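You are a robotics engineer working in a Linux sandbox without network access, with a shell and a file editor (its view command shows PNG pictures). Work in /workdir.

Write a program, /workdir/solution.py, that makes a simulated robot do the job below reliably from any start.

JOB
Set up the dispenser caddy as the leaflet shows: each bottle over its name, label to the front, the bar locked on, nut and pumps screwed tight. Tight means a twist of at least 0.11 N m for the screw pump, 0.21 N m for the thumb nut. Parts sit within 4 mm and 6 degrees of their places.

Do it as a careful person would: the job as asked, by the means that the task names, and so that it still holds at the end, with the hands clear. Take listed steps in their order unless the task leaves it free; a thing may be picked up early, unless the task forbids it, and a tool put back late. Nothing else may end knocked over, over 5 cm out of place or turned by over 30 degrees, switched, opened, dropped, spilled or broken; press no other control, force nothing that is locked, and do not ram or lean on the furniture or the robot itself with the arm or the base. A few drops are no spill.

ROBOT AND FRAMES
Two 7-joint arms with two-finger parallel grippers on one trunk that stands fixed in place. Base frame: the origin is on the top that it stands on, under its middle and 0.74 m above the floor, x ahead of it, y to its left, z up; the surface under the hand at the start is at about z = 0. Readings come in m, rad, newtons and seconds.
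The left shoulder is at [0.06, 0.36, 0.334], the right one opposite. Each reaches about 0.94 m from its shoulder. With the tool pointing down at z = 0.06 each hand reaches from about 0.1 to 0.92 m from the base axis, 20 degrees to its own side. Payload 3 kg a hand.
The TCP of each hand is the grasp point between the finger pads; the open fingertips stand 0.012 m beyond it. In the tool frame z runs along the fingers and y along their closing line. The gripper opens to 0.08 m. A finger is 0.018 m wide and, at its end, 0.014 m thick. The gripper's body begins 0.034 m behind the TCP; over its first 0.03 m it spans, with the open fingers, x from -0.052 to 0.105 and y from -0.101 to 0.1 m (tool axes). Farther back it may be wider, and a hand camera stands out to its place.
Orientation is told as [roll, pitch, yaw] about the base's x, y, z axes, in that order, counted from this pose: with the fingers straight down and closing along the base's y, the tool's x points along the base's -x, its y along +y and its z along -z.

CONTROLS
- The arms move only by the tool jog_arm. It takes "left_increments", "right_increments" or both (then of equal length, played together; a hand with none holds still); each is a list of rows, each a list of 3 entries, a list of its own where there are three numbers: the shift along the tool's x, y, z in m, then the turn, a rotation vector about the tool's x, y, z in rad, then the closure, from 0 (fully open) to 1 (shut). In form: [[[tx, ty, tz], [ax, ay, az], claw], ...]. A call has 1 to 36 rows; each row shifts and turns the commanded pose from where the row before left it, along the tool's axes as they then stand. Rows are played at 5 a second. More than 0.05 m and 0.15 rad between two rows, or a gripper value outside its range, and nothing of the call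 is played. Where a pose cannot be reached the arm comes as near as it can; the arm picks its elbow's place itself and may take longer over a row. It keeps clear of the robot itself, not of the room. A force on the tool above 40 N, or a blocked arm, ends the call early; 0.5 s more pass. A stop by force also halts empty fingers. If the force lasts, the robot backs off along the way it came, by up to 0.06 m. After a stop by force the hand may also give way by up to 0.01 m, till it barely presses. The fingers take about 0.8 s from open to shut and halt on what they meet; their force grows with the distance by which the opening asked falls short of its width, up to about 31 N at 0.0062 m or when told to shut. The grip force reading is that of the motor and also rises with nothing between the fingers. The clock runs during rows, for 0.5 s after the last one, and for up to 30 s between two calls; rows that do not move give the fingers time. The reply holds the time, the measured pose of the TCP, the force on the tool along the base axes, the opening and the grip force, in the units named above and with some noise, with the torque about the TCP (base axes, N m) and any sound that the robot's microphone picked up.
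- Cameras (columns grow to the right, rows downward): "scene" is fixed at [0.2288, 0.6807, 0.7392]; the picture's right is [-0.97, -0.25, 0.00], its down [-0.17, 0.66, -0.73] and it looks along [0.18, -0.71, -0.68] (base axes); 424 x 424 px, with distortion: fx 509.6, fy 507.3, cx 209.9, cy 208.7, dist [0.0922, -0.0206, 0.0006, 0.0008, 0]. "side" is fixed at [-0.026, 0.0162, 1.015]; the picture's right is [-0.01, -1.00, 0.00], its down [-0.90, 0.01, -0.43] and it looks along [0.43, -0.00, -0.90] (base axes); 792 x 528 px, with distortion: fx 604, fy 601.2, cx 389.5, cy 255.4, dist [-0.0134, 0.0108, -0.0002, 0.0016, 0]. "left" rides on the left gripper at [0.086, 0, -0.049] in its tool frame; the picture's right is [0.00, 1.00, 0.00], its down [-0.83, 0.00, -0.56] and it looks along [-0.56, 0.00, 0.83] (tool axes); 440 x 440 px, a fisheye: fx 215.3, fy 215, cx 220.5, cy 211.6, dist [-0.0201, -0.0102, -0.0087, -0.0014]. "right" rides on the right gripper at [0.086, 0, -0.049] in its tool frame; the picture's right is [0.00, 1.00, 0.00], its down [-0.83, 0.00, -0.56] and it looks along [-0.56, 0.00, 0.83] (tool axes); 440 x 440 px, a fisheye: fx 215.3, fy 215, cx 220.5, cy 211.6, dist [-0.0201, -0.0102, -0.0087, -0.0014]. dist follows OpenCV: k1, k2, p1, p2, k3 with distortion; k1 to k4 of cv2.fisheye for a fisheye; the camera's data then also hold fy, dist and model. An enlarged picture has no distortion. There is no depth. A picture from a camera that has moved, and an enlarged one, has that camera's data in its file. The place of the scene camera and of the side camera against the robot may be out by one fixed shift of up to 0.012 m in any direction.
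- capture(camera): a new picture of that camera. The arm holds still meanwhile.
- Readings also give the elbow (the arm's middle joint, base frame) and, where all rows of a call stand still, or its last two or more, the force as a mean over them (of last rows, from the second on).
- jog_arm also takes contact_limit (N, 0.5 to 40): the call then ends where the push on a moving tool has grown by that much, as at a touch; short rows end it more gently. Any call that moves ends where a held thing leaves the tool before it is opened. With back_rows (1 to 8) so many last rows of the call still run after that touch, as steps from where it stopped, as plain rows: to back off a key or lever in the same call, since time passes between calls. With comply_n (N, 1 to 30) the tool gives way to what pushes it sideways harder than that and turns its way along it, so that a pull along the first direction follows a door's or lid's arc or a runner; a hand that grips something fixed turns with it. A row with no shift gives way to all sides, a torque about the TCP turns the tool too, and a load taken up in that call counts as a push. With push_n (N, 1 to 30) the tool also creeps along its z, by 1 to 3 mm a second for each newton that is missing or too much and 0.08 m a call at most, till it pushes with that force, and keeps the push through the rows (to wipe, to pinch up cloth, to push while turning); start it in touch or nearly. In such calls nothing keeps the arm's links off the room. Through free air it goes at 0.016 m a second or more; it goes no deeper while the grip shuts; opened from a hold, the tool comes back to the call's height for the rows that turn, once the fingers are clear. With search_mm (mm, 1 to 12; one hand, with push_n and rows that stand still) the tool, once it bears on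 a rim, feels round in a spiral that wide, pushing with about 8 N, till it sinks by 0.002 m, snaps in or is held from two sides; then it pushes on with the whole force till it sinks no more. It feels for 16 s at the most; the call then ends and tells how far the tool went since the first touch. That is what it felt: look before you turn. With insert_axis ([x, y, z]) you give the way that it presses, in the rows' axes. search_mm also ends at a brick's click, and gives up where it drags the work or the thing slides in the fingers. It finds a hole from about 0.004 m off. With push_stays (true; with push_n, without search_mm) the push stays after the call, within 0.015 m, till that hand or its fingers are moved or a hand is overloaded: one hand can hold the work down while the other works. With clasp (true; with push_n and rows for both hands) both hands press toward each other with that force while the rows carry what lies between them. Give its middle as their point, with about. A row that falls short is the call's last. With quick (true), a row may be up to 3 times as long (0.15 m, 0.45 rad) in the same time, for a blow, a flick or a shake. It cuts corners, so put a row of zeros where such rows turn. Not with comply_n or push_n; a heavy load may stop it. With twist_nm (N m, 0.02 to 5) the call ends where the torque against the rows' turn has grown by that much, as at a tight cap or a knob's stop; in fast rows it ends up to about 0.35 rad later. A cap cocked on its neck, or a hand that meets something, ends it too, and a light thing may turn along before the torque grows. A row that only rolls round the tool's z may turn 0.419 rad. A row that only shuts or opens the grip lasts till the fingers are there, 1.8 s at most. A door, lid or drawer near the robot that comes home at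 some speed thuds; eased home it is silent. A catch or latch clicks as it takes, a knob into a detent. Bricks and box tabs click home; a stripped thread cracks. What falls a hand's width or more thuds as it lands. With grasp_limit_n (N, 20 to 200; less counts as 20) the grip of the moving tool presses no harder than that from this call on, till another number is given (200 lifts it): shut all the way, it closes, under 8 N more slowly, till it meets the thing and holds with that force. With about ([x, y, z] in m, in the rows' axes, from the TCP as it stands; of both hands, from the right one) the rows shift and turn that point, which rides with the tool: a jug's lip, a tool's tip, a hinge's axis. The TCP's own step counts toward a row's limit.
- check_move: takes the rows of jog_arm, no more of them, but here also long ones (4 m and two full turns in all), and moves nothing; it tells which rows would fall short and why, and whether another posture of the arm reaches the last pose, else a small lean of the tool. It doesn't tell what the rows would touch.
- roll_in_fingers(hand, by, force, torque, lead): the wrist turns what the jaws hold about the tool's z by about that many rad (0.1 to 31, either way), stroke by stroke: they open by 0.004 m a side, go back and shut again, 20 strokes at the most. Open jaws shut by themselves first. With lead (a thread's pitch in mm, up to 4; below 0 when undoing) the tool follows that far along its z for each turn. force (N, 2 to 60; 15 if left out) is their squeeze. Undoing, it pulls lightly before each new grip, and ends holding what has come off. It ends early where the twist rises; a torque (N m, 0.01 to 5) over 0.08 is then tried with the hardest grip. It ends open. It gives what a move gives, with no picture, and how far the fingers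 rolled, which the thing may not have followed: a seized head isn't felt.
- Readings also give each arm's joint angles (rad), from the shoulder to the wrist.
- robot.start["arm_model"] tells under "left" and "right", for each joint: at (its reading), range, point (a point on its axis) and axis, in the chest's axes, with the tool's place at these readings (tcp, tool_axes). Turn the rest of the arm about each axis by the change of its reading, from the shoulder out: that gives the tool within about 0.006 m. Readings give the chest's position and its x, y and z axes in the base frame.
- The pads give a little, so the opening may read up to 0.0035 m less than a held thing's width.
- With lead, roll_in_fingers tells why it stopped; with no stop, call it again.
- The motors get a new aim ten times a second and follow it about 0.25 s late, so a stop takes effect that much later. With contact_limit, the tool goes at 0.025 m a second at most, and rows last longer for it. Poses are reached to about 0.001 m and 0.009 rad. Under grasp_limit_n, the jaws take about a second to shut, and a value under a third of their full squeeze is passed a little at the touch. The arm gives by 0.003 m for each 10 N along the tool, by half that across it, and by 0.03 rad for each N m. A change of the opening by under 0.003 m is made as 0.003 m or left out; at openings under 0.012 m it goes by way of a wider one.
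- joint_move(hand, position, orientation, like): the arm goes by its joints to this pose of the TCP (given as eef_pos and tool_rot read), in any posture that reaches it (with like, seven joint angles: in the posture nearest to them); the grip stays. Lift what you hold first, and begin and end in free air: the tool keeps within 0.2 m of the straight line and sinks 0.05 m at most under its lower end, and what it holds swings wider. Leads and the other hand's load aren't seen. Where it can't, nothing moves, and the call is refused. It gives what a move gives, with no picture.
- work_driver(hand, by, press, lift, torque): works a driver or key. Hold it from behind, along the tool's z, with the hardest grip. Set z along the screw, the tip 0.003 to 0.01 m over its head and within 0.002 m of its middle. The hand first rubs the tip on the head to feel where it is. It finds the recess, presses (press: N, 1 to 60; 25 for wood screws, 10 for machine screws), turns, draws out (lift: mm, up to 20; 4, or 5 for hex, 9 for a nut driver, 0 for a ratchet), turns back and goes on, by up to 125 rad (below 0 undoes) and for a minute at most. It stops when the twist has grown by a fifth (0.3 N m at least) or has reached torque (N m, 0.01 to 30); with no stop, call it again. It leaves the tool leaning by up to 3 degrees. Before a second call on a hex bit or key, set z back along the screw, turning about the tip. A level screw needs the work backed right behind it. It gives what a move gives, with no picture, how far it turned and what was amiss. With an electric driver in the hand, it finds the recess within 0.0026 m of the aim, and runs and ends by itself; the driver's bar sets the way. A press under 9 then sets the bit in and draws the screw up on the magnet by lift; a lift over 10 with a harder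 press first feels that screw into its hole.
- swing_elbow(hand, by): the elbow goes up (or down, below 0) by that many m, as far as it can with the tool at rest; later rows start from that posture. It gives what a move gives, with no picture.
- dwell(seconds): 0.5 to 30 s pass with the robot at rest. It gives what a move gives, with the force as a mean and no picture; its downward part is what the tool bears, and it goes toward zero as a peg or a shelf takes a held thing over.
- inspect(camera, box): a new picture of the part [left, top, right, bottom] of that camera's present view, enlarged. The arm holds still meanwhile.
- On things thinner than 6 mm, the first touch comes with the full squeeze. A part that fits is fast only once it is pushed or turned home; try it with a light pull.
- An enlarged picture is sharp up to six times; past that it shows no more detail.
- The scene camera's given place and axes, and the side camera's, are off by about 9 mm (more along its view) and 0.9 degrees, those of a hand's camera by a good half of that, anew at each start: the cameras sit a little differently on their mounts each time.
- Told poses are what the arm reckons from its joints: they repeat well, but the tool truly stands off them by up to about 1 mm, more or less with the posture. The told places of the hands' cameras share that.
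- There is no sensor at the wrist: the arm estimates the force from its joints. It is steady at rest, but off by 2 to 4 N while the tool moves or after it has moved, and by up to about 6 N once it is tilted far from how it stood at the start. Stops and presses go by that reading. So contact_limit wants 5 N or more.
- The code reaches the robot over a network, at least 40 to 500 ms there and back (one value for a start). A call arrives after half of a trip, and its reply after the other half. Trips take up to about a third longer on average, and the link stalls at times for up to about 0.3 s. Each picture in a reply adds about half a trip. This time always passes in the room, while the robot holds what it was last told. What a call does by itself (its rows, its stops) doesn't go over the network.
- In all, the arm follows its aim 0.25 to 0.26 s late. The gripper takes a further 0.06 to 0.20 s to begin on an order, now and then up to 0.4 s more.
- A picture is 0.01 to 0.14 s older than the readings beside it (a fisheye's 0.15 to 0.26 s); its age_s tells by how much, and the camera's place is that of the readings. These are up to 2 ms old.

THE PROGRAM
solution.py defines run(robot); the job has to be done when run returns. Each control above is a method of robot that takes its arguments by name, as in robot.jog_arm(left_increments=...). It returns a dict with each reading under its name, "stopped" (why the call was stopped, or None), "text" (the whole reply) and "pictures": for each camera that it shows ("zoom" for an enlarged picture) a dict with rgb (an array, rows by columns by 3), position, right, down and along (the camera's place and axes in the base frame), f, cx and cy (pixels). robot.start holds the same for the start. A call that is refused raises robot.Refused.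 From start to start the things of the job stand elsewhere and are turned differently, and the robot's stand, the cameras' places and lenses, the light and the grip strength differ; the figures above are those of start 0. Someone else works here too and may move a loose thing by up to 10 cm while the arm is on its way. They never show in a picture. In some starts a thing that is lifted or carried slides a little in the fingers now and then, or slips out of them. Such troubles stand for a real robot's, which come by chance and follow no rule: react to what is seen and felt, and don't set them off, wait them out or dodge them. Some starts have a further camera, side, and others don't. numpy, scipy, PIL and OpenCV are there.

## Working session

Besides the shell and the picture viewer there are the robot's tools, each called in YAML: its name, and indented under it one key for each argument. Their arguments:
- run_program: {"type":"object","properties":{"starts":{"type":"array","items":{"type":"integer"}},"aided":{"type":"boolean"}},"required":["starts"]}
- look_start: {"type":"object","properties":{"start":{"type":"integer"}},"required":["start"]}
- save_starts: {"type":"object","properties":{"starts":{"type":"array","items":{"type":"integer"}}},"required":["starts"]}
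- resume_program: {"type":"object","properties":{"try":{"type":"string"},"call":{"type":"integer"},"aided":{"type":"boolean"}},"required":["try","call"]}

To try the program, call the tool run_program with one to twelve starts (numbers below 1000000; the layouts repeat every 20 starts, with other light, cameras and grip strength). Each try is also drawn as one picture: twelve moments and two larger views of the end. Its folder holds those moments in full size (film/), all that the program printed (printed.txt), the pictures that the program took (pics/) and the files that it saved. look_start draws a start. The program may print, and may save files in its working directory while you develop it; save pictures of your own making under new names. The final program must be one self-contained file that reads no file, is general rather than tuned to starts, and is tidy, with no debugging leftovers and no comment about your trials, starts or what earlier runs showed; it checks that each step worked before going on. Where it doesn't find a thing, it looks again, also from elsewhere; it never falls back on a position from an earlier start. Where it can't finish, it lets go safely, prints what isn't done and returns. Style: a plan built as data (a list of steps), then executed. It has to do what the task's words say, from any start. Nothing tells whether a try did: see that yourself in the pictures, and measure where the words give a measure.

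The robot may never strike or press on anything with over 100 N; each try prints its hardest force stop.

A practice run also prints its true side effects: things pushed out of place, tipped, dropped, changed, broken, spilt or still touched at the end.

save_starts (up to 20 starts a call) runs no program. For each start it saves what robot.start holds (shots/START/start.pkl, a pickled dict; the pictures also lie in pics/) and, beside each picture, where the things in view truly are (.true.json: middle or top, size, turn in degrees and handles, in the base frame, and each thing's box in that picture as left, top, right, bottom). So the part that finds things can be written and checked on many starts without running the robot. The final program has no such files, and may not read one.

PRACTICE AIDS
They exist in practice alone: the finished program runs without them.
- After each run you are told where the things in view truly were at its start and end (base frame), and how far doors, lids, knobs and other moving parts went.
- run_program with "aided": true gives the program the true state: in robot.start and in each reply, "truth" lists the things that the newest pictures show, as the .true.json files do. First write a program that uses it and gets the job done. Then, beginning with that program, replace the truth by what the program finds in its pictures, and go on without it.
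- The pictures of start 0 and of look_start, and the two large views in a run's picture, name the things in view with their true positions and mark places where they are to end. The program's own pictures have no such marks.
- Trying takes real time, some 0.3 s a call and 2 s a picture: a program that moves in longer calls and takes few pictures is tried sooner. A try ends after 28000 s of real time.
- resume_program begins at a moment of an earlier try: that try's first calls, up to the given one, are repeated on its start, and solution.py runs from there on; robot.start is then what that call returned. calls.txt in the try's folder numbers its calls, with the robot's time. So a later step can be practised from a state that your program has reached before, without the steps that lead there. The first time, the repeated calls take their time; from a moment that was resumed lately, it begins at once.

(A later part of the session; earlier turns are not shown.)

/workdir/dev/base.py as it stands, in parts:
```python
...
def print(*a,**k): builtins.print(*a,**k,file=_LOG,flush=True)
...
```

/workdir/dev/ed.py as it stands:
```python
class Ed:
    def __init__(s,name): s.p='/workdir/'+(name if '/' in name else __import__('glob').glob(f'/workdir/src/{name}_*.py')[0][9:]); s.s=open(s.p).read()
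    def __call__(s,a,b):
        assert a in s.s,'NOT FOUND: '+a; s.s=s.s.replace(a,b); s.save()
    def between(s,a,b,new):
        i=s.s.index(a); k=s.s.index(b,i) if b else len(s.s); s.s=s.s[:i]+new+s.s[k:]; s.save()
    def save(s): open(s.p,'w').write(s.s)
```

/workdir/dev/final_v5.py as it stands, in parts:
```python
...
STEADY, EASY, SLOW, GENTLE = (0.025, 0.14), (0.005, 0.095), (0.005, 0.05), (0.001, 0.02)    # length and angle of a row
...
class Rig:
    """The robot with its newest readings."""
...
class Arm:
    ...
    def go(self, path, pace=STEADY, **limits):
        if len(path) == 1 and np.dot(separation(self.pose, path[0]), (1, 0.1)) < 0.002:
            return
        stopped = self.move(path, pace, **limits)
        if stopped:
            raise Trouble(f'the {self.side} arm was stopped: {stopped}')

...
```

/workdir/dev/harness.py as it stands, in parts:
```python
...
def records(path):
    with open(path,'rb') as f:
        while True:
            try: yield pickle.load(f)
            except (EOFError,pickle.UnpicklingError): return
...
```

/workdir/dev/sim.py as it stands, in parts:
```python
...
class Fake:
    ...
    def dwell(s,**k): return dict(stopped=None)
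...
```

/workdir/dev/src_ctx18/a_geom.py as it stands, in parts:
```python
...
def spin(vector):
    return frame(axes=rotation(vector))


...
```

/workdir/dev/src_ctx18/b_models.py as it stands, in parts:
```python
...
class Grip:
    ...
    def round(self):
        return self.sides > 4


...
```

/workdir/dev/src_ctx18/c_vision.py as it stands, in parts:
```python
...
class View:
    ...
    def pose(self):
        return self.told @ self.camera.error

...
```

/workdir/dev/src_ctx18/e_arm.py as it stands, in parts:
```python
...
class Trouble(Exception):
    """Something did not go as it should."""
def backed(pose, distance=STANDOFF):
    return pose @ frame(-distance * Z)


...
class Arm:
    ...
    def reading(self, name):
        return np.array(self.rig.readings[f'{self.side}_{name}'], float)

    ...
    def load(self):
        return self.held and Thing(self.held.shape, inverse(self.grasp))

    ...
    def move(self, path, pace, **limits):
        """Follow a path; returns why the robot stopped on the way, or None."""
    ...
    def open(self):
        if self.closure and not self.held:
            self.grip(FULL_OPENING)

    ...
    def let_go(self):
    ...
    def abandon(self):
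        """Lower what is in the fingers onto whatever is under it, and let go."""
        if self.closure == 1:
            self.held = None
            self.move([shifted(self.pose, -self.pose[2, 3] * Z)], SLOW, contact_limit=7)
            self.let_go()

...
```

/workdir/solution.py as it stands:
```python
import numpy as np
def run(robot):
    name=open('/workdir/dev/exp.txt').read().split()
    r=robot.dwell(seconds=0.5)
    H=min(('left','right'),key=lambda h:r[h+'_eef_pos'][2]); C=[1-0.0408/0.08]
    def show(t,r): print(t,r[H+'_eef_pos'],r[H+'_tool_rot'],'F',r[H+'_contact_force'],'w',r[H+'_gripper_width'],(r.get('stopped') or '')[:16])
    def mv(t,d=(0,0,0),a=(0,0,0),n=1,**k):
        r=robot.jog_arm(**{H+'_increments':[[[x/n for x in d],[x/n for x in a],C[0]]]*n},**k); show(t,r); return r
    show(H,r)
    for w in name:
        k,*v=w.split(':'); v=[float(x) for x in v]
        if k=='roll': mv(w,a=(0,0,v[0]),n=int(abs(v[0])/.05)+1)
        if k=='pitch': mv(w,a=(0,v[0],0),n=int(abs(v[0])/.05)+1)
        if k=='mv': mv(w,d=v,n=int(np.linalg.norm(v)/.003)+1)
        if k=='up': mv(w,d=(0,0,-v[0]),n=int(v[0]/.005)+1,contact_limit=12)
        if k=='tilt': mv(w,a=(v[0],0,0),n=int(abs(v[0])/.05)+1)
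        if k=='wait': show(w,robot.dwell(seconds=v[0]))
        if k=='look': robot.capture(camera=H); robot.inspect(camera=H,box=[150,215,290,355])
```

resume_program:
  try: "061_start218"
  call: 534

```text
start 218: the program ran to its end; ended at 1035 s after 14 calls; force stops 0; side effects: pd nut is still touched; picture: runs/075_start218/film.png
truly, at the start (base frame, m): dispenser caddy middle [0.419, 0.016, 0.059], turned -105.0 degrees; shampoo bottle middle [0.432, 0.36, 0.056], turned -91.0 degrees; conditioner bottle middle [0.255, 0.238, 0.056], turned -69.0 degrees; body wash bottle middle [0.442, 0.254, 0.056], turned 14.0 degrees; locking bar middle [0.234, 0.008, 0.015], turned -82.0 degrees; screw pump middle [0.412, -0.209, 0.076], turned -75.0 degrees; screw pump middle [0.438, -0.269, 0.076], turned -67.0 degrees; screw pump middle [0.464, -0.329, 0.076], turned -59.0 degrees; thumb nut middle [0.298, -0.212, 0.011], turned -126.0 degrees; leaflet middle [0.622, 0.185, 0.133], turned -86.0 degrees; pump stand middle [0.446, -0.266, 0.047], turned -67.0 degrees
truly, at the end (base frame, m): dispenser caddy middle [0.391, 0.021, 0.069], turned -90.0 degrees; shampoo bottle middle [0.392, 0.118, 0.066], turned -90.0 degrees; conditioner bottle middle [0.391, 0.047, 0.071], turned -91.0 degrees; body wash bottle middle [0.391, -0.023, 0.077], turned -90.0 degrees; locking bar middle [0.391, 0.021, 0.111], turned -91.0 degrees; screw pump middle [0.412, -0.209, 0.076], turned -75.0 degrees; screw pump middle [0.438, -0.269, 0.076], turned -67.0 degrees; screw pump middle [0.464, -0.329, 0.076], turned -59.0 degrees; thumb nut middle [0.391, -0.086, 0.135], turned 5.0 degrees; pump stand middle [0.446, -0.266, 0.047], turned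 -67.0 degrees; bar rest middle [0.234, 0.002, 0.006], turned -81.0 degrees; leaflet middle [0.622, 0.185, 0.133], turned -86.0 degrees
right [0.3899, -0.0937, 0.1199] [0.0, 0.002, 0.093] F [-4.0, -5.7, -3.0] w 0.0299 
tilt:0.1 [0.3933, -0.0918, 0.1239] [-0.03, -0.017, 0.094] F [-3.1, -3.0, 2.2] w 0.0299 
tilt:0.1 [0.3958, -0.089, 0.1292] [-0.066, -0.035, 0.105] F [-3.6, 2.5, 7.1] w 0.0299 
tilt:-0.2 [0.3923, -0.0928, 0.1218] [-0.02, -0.002, 0.094] F [2.5, -4.8, 1.1] w 0.0299 
tilt:-0.1 [0.3925, -0.0922, 0.1213] [0.056, 0.003, 0.094] F [3.2, 2.1, 5.5] w 0.0299 
tilt:-0.1 [0.3912, -0.0941, 0.1216] [0.147, 0.009, 0.075] F [-1.2, 0.3, 10.2] w 0.0299 
tilt:0.2 [0.392, -0.093, 0.1197] [-0.005, 0.004, 0.087] F [2.6, -4.6, -3.7] w 0.0391 
wait:1 [0.3918, -0.0931, 0.1197] [-0.003, 0.003, 0.093] F [1.9, -5.1, -4.8] w 0.0394 
up:0.02 [0.3905, -0.0917, 0.1365] [-0.012, 0.004, 0.096] F [-1.0, 1.3, -12.3] w 0.0412 
wait:1 [0.3907, -0.0917, 0.1366] [-0.01, 0.004, 0.096] F [-1.2, 1.0, -12.2] w 0.0412
```

```bash
cd /workdir; sed -n 526,540p runs/061_start218/calls.txt | awk '{printf "%s:%s:%s ", $1,$2,substr($4,1,4)}'; echo; cd dev; cat > backs.py <<'EOF'
import sys,glob,numpy as np
from harness import records
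from scipy.spatial.transform import Rotation as Ro
out=[]
for p in sorted(glob.glob('../runs/0[45]*/calls.pkl')):
    R=[(n,k,{a:b for a,b in r.items() if a not in('pictures','truth')}) for n,k,r in records(p)]
    for i,(n,k,r) in enumerate(R):
        if n=='jog_arm' and 'grasp_limit_n' in k and i>2 and i+2<len(R) and 'refused' not in r:
            h='left' if 'left_increments' in k else 'right'
            n0,k0,r0=R[i-1]
            if n0=='jog_arm' and h+'_increments' in k0 and k0[h+'_increments'][-1][2]==1 and k[h+'_increments'][-1][2]<1 and 'refused' not in R[i+2][2] and R[i+2][1].get('contact_limit')==12:
                a,b=R[i+1][2],R[i+2][2]; lean=np.arccos(Ro.from_euler('xyz',a[h+'_tool_rot']).as_matrix()[2,2])
                want=0.08*(1-k[h+'_increments'][-1][2])
                out.append((a[h+'_contact_force'][2],b[h+'_contact_force'][2],lean,bool(b.get('stopped')),a[h+'_gripper_width']-want,np.hypot(*a[h+'_contact_force'][:2])))
                if out[-1][3] or out[-1][1]<-5 or out[-1][1]-out[-1][0]<-6 or abs(out[-1][4])>.0006: print(p[8:21],i,np.round(out[-1],4))
o=np.array(out); print(len(o))
for nm,v in (('before',o[:,0]),('after',o[:,1]),('diff',o[:,1]-o[:,0]),('w',o[:,4]*1e3),('lat',o[:,5])): print(nm,np.percentile(v,[0,.5,5,50,95,99.5,100]).round(1))
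EOF
time python3 backs.py | tail -40
```

```text
526:992.5:jog_ 527:993.7:jog_ 528:995.0:jog_ 529:996.4:jog_ 530:997.8:dwel 531:1007.7:jog_ 532:1013.5:jog_ 533:1015.0:dwel 534:1016.3:jog_ 535:1017.8:jog_ 536:1033.6:dwel 537:1036.8:jog_ 538:1038.3:dwel 539:1038.6:capt 540:1039.1:insp 
048_start36/c 130 [-1.2  -2.9   0.01  0.   -0.    1.86]
049_start100/ 213 [ 2.4  -1.5   0.34  0.    0.01  1.08]
049_start100/ 323 [ 0.6  -0.6   0.    0.    0.01  1.3 ]
049_start110/ 200 [ 3.1  -0.2   0.5   1.    0.01  1.6 ]
049_start80/c 962 [-2.3  -5.4   0.    0.    0.    1.97]
051_start115/ 422 [-1.6  -1.1   0.    0.   -0.    3.42]
051_start116/ 1073 [ 4.2   0.7   0.52  0.   -0.    3.06]
2219
before [-4.8 -3.3 -1.8  0.3  2.4  3.9  5.8]
after [-5.4 -3.9 -2.7 -0.6  1.5  3.1  5.1]
diff [-5.7 -4.2 -3.  -0.9  1.   2.3  4. ]
w [-1.4 -0.3 -0.2  0.   0.2  0.3 11.7]
lat [0.  0.1 0.4 1.4 3.2 4.4 7.4]/workdir/dev/backs.py:12: RuntimeWarning: invalid value encountered in arccos
  a,b=R[i+1][2],R[i+2][2]; lean=np.arccos(Ro.from_euler('xyz',a[h+'_tool_rot']).as_matrix()[2,2])

real	0m11.016s
user	0m5.079s
sys	0m2.404s
```

```bash
cd /workdir && sed -n 1,150p src/e_arm.py | grep -n "class Rig" -A48; ls shots | head -3; ls shots/$(ls shots | head -1)
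```

```text
109:class Rig:
110-    """The robot with its newest readings."""
111-
112-    def __init__(self, robot):
113-        self.robot, self.readings = robot, dict(robot.start)
114-        self.arms = {side: Arm(self, side) for side in SHOULDERS}
115-
116-    def call(self, control, **arguments):
117-        try:
118-            reply = getattr(self.robot, control)(**arguments)
119-        except self.robot.Refused as refusal:
120-            raise Trouble(f'{control} was refused: {refusal}') from refusal
121-        self.readings.update(reply)
122-        return reply
123-
124-
125-class Arm:
126-    def __init__(self, rig, side):
127-        self.rig, self.side, self.shoulder, self.camera = rig, side, SHOULDERS[side], Camera()
128-        self.closure = float(np.clip(1 - self.opening / FULL_OPENING, 0, 1))
129-        self.linkage = Linkage(rig.readings['arm_model'][side], rig.readings['chest position'])
130-        self.held = self.grasp = self.held_width = None
131-
132-    def reading(self, name):
133-        return np.array(self.rig.readings[f'{self.side}_{name}'], float)
134-
135-    @property
136-    def pose(self):
137-        return frame(self.reading('eef_pos'), Rotation.from_euler('xyz', self.reading('tool_rot')).as_matrix() @ DOWN)
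138-
139-    @property
140-    def down(self):
141-        """The way of gravity in the tool's axes."""
142-        return (-self.pose[2, :3]).tolist()
143-
144-    @property
145-    def opening(self):
146-        return float(self.reading('gripper_width'))
147-
148-    @property
149-    def load(self):
150-        return self.held and Thing(self.held.shape, inverse(self.grasp))
0
1
10
pics
start.pkl
```

```bash
cd /workdir && cat > /tmp/e2.py <<'EOF'
from ed import Ed
e = Ed('e')
e.between('''        clear = backed(self.pose)
        if self.move([clear], SLOW, contact_limit=12):''', '    def abandon(self):', '''        start = self.pose
        self.rock_free(start)
        self.go([backed(start)], SLOW, contact_limit=12)

    def rock_free(self, start):
        """Back off a little; as long as that lifts the part, a finger is caught in its ribs and the hand rocks."""
        for _ in range(6):
            self.go([backed(start, 0.014)], SLOW)
            if self.reading('contact_force')[2] > -8:
                return
            self.go([backed(start, 0.004) @ spin(angle * X) for angle in (0, 0.2, -0.2, 0)] + [start], SLOW)
        raise Trouble(f'a finger of the {self.side} hand is caught')

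''')
EOF
cd dev && PYTHONPATH=. python3 /tmp/e2.py; cd ..; cat > dev/exp_rock.py <<'EOF'

def run(robot):
    import pickle
    base = pickle.load(open('/workdir/shots/0/start.pkl', 'rb'))
    class Spy:
        Refused = robot.Refused
        start = {**base, **robot.dwell(seconds=0.5)}
        def __getattr__(s, name):
            def f(**k):
                r = getattr(robot, name)(**k)
                print(name, len(k.get(H + '_increments', ())), r[H+'_eef_pos'], r[H+'_tool_rot'], 'F', r[H+'_contact_force'], 'w', r[H+'_gripper_width'], (r.get('stopped') or '')[:16])
                return r
            return f
    H = min(('left', 'right'), key=lambda h: Spy.start[h + '_eef_pos'][2])
    arm = Rig(Spy()).arms[H]
    print(H, arm.pose[:3, 3], arm.reading('contact_force'), arm.opening)
    words = open('/workdir/dev/exp.txt').read().split()
    arm.closure = 1 if words[0] == 'shut' else 1 - 0.0409 / 0.08
    if len(words) > 1:
        arm.go([backed(arm.pose, -float(words[1]))], SLOW)
    arm.let_go()
EOF
cat src/[a-z]_*.py dev/exp_rock.py > solution.py; echo open > dev/exp.txt
```

```text
(no output)
```

resume_program:
  try: "061_start218"
  call: 534

```text
start 218: the program ran to its end; ended at 1035 s after 7 calls; force stops 0; side effects: none; picture: runs/076_start218/film.png
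truly, at the start (base frame, m): dispenser caddy middle [0.419, 0.016, 0.059], turned -105.0 degrees; shampoo bottle middle [0.432, 0.36, 0.056], turned -91.0 degrees; conditioner bottle middle [0.255, 0.238, 0.056], turned -69.0 degrees; body wash bottle middle [0.442, 0.254, 0.056], turned 14.0 degrees; locking bar middle [0.234, 0.008, 0.015], turned -82.0 degrees; screw pump middle [0.412, -0.209, 0.076], turned -75.0 degrees; screw pump middle [0.438, -0.269, 0.076], turned -67.0 degrees; screw pump middle [0.464, -0.329, 0.076], turned -59.0 degrees; thumb nut middle [0.298, -0.212, 0.011], turned -126.0 degrees; leaflet middle [0.622, 0.185, 0.133], turned -86.0 degrees; pump stand middle [0.446, -0.266, 0.047], turned -67.0 degrees
truly, at the end (base frame, m): dispenser caddy middle [0.465, -0.011, 0.059], turned -134.0 degrees; shampoo bottle middle [0.532, 0.058, 0.064], turned -133.0 degrees; conditioner bottle middle [0.483, 0.006, 0.064], turned -134.0 degrees; body wash bottle middle [0.435, -0.043, 0.064], turned -134.0 degrees; locking bar middle [0.463, -0.014, 0.101], turned -134.0 degrees; screw pump middle [0.412, -0.209, 0.076], turned -75.0 degrees; screw pump middle [0.438, -0.269, 0.076], turned -67.0 degrees; screw pump middle [0.464, -0.329, 0.076], turned -59.0 degrees; thumb nut middle [0.388, -0.093, 0.118], turned 4.0 degrees; pump stand middle [0.446, -0.266, 0.047], turned -67.0 degrees; bar rest middle [0.234, 0.002, 0.006], turned -81.0 degrees; leaflet middle [0.659, 0.184, 0.133], turned -82.0 degrees
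right [ 0.3899 -0.0937  0.1199] [-4.  -5.7 -3.1] 0.0299
jog_arm 3 [0.391, -0.0922, 0.1299] [-0.028, 0.009, 0.096] F [-1.7, 1.8, -13.1] w 0.0299 
jog_arm 21 [0.3885, -0.0943, 0.1225] [0.023, -0.009, 0.087] F [-4.4, -3.2, -6.1] w 0.0299 
jog_arm 3 [0.3917, -0.0926, 0.1316] [-0.005, 0.012, 0.098] F [0.3, 1.1, -13.2] w 0.0299 
jog_arm 21 [0.3895, -0.0941, 0.1245] [0.007, -0.005, 0.089] F [-1.7, -0.7, -1.7] w 0.0406 
jog_arm 2 [0.39, -0.0935, 0.1338] [0.003, 0.003, 0.098] F [-0.3, 0.4, 0.0] w 0.0406 
jog_arm 12 [0.3899, -0.0938, 0.1896] [-0.003, -0.001, 0.089] F [-2.3, 0.0, -0.8] w 0.0406
```

resume_program:
  try: "036_start25"
  call: 528

```text
start 25: the program ran to its end; ended at 916 s after 9 calls; force stops 0; side effects: none; picture: runs/077_start25/film.png
truly, at the start (base frame, m): dispenser caddy middle [0.406, 0.103, 0.059], turned -115.0 degrees; shampoo bottle middle [0.426, 0.505, 0.056], turned -61.0 degrees; conditioner bottle middle [0.265, 0.299, 0.056], turned -105.0 degrees; body wash bottle middle [0.487, 0.325, 0.056], turned 164.0 degrees; locking bar middle [0.216, 0.111, 0.015], turned -110.0 degrees; screw pump middle [0.452, -0.093, 0.076], turned -109.0 degrees; screw pump middle [0.439, -0.156, 0.076], turned -101.0 degrees; screw pump middle [0.382, -0.359, 0.011], turned 83.0 degrees; thumb nut middle [0.188, -0.054, 0.011], turned -73.0 degrees; pump stand middle [0.448, -0.158, 0.047], turned -101.0 degrees; leaflet middle [0.637, 0.085, 0.133], turned -93.0 degrees
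truly, at the end (base frame, m): dispenser caddy middle [0.438, 0.072, 0.059], turned -137.0 degrees; shampoo bottle middle [0.508, 0.137, 0.064], turned -138.0 degrees; conditioner bottle middle [0.457, 0.091, 0.064], turned -137.0 degrees; body wash bottle middle [0.406, 0.043, 0.064], turned -137.0 degrees; locking bar middle [0.436, 0.07, 0.101], turned -138.0 degrees; screw pump middle [0.452, -0.093, 0.076], turned -109.0 degrees; screw pump middle [0.439, -0.156, 0.076], turned -101.0 degrees; screw pump middle [0.382, -0.359, 0.011], turned 83.0 degrees; thumb nut middle [0.355, -0.004, 0.118], turned 14.0 degrees; pump stand middle [0.448, -0.158, 0.047], turned -101.0 degrees; bar rest middle [0.215, 0.105, 0.006], turned -110.0 degrees; leaflet middle [0.651, 0.079, 0.133], turned -94.0 degrees
left [0.3588 0.0017 0.1211] [-1.5 -3.6 -6.2] 0.0406
jog_arm 3 [0.3598, 0.0026, 0.1326] [0.014, -0.011, -3.141] F [1.6, -0.6, -11.6] w 0.0403 
jog_arm 21 [0.3574, -0.0002, 0.123] [-0.008, 0.003, 3.14] F [-2.6, -4.8, -5.1] w 0.0409 
jog_arm 3 [0.3602, 0.0036, 0.1325] [0.002, -0.014, 3.142] F [3.3, -0.5, -11.9] w 0.04 
jog_arm 21 [0.3576, 0.0003, 0.124] [-0.007, 0.016, 3.134] F [-3.9, -5.2, -6.6] w 0.0409 
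jog_arm 3 [0.3601, 0.004, 0.1333] [0.005, -0.01, -3.14] F [1.1, -0.8, -12.2] w 0.04 
jog_arm 21 [0.3589, 0.0002, 0.1253] [-0.003, 0.008, 3.14] F [1.1, -2.0, -0.1] w 0.0406 
jog_arm 2 [0.3591, 0.0011, 0.1333] [-0.003, -0.011, 3.14] F [-0.1, -4.1, -2.1] w 0.0409 
jog_arm 12 [0.3587, 0.0034, 0.1923] [0.001, 0.002, -3.14] F [1.5, -0.4, 1.1] w 0.0403
```

```bash
cd /workdir && cat > dev/exp_rock.py <<'EOF'

def rock_free(self, start):
    words = open('/workdir/dev/exp.txt').read().split()
    depth, a = float(words[1]), float(words[2])
    for _ in range(int(words[3])):
        self.go([backed(start, 0.014)], SLOW)
        if self.reading('contact_force')[2] > -8:
            return
        self.go([start], SLOW)
        self.go([backed(start, -depth) @ spin(angle * X) for angle in (0, a, -a, 0)] + [start], SLOW)
    raise Trouble(f'a finger of the {self.side} hand is caught')
Arm.rock_free = rock_free

def run(robot):
    import pickle
    base = pickle.load(open('/workdir/shots/0/start.pkl', 'rb'))
    class Spy:
        Refused = robot.Refused
        start = {**base, **robot.dwell(seconds=0.5)}
        def __getattr__(s, name):
            def f(**k):
                r = getattr(robot, name)(**k)
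                print(name, len(k.get(H + '_increments', ())), r[H+'_eef_pos'], r[H+'_tool_rot'], 'F', r[H+'_contact_force'], 'w', r[H+'_gripper_width'], (r.get('stopped') or '')[:16])
                return r
            return f
    H = min(('left', 'right'), key=lambda h: Spy.start[h + '_eef_pos'][2])
    arm = Rig(Spy()).arms[H]
    print(H, arm.pose[:3, 3], arm.reading('contact_force'), arm.opening)
    words = open('/workdir/dev/exp.txt').read().split()
    arm.closure = 1 - 0.0409 / 0.08
    if float(words[0]):
        arm.go([backed(arm.pose, -float(words[0]))], SLOW)
    try: arm.let_go()
    except Trouble as t: print(t)
EOF
cat src/[a-z]_*.py dev/exp_rock.py > solution.py; echo "0.0025 0.003 0.15 6" > dev/exp.txt
```

```text
(no output)
```

resume_program:
  try: "061_start218"
  call: 534

```text
start 218: the program ran to its end; ended at 1036 s after 10 calls; force stops 0; side effects: none; picture: runs/078_start218/film.png
truly, at the start (base frame, m): dispenser caddy middle [0.419, 0.016, 0.059], turned -105.0 degrees; shampoo bottle middle [0.432, 0.36, 0.056], turned -91.0 degrees; conditioner bottle middle [0.255, 0.238, 0.056], turned -69.0 degrees; body wash bottle middle [0.442, 0.254, 0.056], turned 14.0 degrees; locking bar middle [0.234, 0.008, 0.015], turned -82.0 degrees; screw pump middle [0.412, -0.209, 0.076], turned -75.0 degrees; screw pump middle [0.438, -0.269, 0.076], turned -67.0 degrees; screw pump middle [0.464, -0.329, 0.076], turned -59.0 degrees; thumb nut middle [0.298, -0.212, 0.011], turned -126.0 degrees; leaflet middle [0.622, 0.185, 0.133], turned -86.0 degrees; pump stand middle [0.446, -0.266, 0.047], turned -67.0 degrees
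truly, at the end (base frame, m): dispenser caddy middle [0.426, 0.018, 0.059], turned -108.0 degrees; shampoo bottle middle [0.457, 0.11, 0.064], turned -108.0 degrees; conditioner bottle middle [0.434, 0.042, 0.064], turned -109.0 degrees; body wash bottle middle [0.412, -0.024, 0.064], turned -108.0 degrees; locking bar middle [0.426, 0.015, 0.101], turned -108.0 degrees; screw pump middle [0.412, -0.209, 0.076], turned -75.0 degrees; screw pump middle [0.438, -0.269, 0.076], turned -67.0 degrees; screw pump middle [0.464, -0.329, 0.076], turned -59.0 degrees; thumb nut middle [0.392, -0.088, 0.117], turned 4.0 degrees; pump stand middle [0.446, -0.266, 0.047], turned -67.0 degrees; bar rest middle [0.234, 0.002, 0.006], turned -81.0 degrees; leaflet middle [0.629, 0.185, 0.133], turned -85.0 degrees
right [ 0.3899 -0.0937  0.1199] [-4.  -5.7 -3. ] 0.0299
jog_arm 1 [0.3899, -0.0937, 0.1198] [0.0, 0.002, 0.093] F [-9.1, -9.6, 6.0] w 0.0299 
jog_arm 3 [0.391, -0.092, 0.1278] [-0.023, 0.007, 0.094] F [-1.7, 0.8, -13.2] w 0.0299 
jog_arm 2 [0.3892, -0.095, 0.121] [0.005, -0.002, 0.094] F [-2.8, -3.4, -9.8] w 0.0299 
jog_arm 14 [0.3915, -0.0914, 0.1201] [0.007, -0.003, 0.091] F [2.8, 3.8, -10.2] w 0.0299 
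jog_arm 3 [0.3891, -0.095, 0.132] [-0.028, 0.019, 0.091] F [-1.0, -0.6, -14.3] w 0.0299 
jog_arm 3 [0.3899, -0.0939, 0.1211] [0.021, -0.005, 0.094] F [-2.2, -2.6, -9.5] w 0.0299 
jog_arm 14 [0.3903, -0.093, 0.1233] [0.019, -0.007, 0.094] F [-1.2, 0.6, -0.5] w 0.0406 
jog_arm 3 [0.3892, -0.0937, 0.1334] [0.005, 0.003, 0.093] F [-1.4, 0.3, -0.3] w 0.0406 
jog_arm 12 [0.3911, -0.0934, 0.1903] [-0.007, 0.007, 0.092] F [-1.2, -0.5, -1.2] w 0.0406
```

resume_program:
  try: "036_start25"
  call: 528

```text
start 25: the program ran to its end; ended at 932 s after 20 calls; force stops 0; side effects: pd nut is still touched; picture: runs/079_start25/film.png
truly, at the start (base frame, m): dispenser caddy middle [0.406, 0.103, 0.059], turned -115.0 degrees; shampoo bottle middle [0.426, 0.505, 0.056], turned -61.0 degrees; conditioner bottle middle [0.265, 0.299, 0.056], turned -105.0 degrees; body wash bottle middle [0.487, 0.325, 0.056], turned 164.0 degrees; locking bar middle [0.216, 0.111, 0.015], turned -110.0 degrees; screw pump middle [0.452, -0.093, 0.076], turned -109.0 degrees; screw pump middle [0.439, -0.156, 0.076], turned -101.0 degrees; screw pump middle [0.382, -0.359, 0.011], turned 83.0 degrees; thumb nut middle [0.188, -0.054, 0.011], turned -73.0 degrees; pump stand middle [0.448, -0.158, 0.047], turned -101.0 degrees; leaflet middle [0.637, 0.085, 0.133], turned -93.0 degrees
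truly, at the end (base frame, m): dispenser caddy middle [0.406, 0.097, 0.059], turned -117.0 degrees; shampoo bottle middle [0.449, 0.182, 0.064], turned -117.0 degrees; conditioner bottle middle [0.417, 0.121, 0.064], turned -117.0 degrees; body wash bottle middle [0.386, 0.058, 0.064], turned -117.0 degrees; locking bar middle [0.404, 0.094, 0.101], turned -117.0 degrees; screw pump middle [0.452, -0.093, 0.076], turned -109.0 degrees; screw pump middle [0.439, -0.156, 0.076], turned -101.0 degrees; screw pump middle [0.382, -0.359, 0.011], turned 83.0 degrees; thumb nut middle [0.356, -0.003, 0.118], turned 17.0 degrees; pump stand middle [0.448, -0.158, 0.047], turned -101.0 degrees; bar rest middle [0.215, 0.105, 0.006], turned -110.0 degrees; leaflet middle [0.637, 0.085, 0.133], turned -93.0 degrees
left [0.3588 0.0017 0.1211] [-1.3 -3.4 -6.5] 0.0406
jog_arm 1 [0.3591, 0.0012, 0.1209] [0.003, -0.003, 3.14] F [-3.3, -0.2, 2.8] w 0.0403 
jog_arm 3 [0.3591, 0.0024, 0.1302] [0.009, -0.009, -3.142] F [1.2, 1.3, -10.9] w 0.04 
jog_arm 2 [0.3592, -0.0012, 0.1237] [0.0, 0.004, 3.142] F [-2.1, -5.6, -6.3] w 0.0412 
jog_arm 15 [0.3589, 0.0014, 0.1207] [0.003, 0.004, 3.138] F [-1.9, -6.7, -5.5] w 0.0409 
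jog_arm 3 [0.3595, 0.0029, 0.1325] [0.011, -0.011, 3.142] F [2.6, -1.0, -13.1] w 0.04 
jog_arm 3 [0.3584, -0.0006, 0.1236] [-0.003, 0.0, 3.135] F [-1.9, -6.3, -7.9] w 0.0409 
jog_arm 15 [0.3592, 0.0013, 0.121] [-0.002, 0.002, 3.138] F [-2.9, -6.6, -4.9] w 0.0409 
jog_arm 3 [0.3596, 0.0031, 0.1321] [0.011, -0.012, -3.136] F [1.2, 0.5, -11.2] w 0.04 
jog_arm 3 [0.3588, -0.0009, 0.1237] [-0.002, 0.0, 3.135] F [-3.1, -6.6, -5.7] w 0.0412 
jog_arm 15 [0.3596, 0.0015, 0.1208] [0.004, 0.0, -3.142] F [-3.0, -4.3, -6.0] w 0.0409 
jog_arm 3 [0.3598, 0.0031, 0.1323] [0.005, -0.011, -3.142] F [1.2, 1.3, -11.6] w 0.04 
jog_arm 3 [0.3587, -0.0007, 0.1238] [-0.002, 0.002, 3.138] F [-1.6, -5.2, -5.3] w 0.0412 
jog_arm 15 [0.3586, 0.0012, 0.1206] [-0.002, 0.002, 3.136] F [-2.7, -7.0, -5.1] w 0.0412 
jog_arm 3 [0.3596, 0.0041, 0.1322] [0.014, -0.016, -3.137] F [1.8, 1.6, -11.6] w 0.04 
jog_arm 3 [0.3588, -0.0012, 0.1229] [-0.007, 0.002, -3.138] F [0.2, -2.3, -7.5] w 0.0406 
jog_arm 15 [0.3595, 0.0015, 0.1218] [0.002, 0.0, 3.135] F [-0.5, -6.6, -5.9] w 0.0409 
jog_arm 3 [0.3592, 0.0032, 0.132] [0.01, -0.014, -3.14] F [3.5, 0.1, -10.8] w 0.04 
jog_arm 3 [0.3598, -0.0014, 0.1236] [0.0, 0.005, 3.135] F [2.0, -6.7, -5.7] w 0.0409 
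jog_arm 15 [0.3584, 0.0017, 0.1206] [-0.002, 0.002, 3.138] F [-1.9, -3.1, -5.3] w 0.0406 
a finger of the left hand is caught
```

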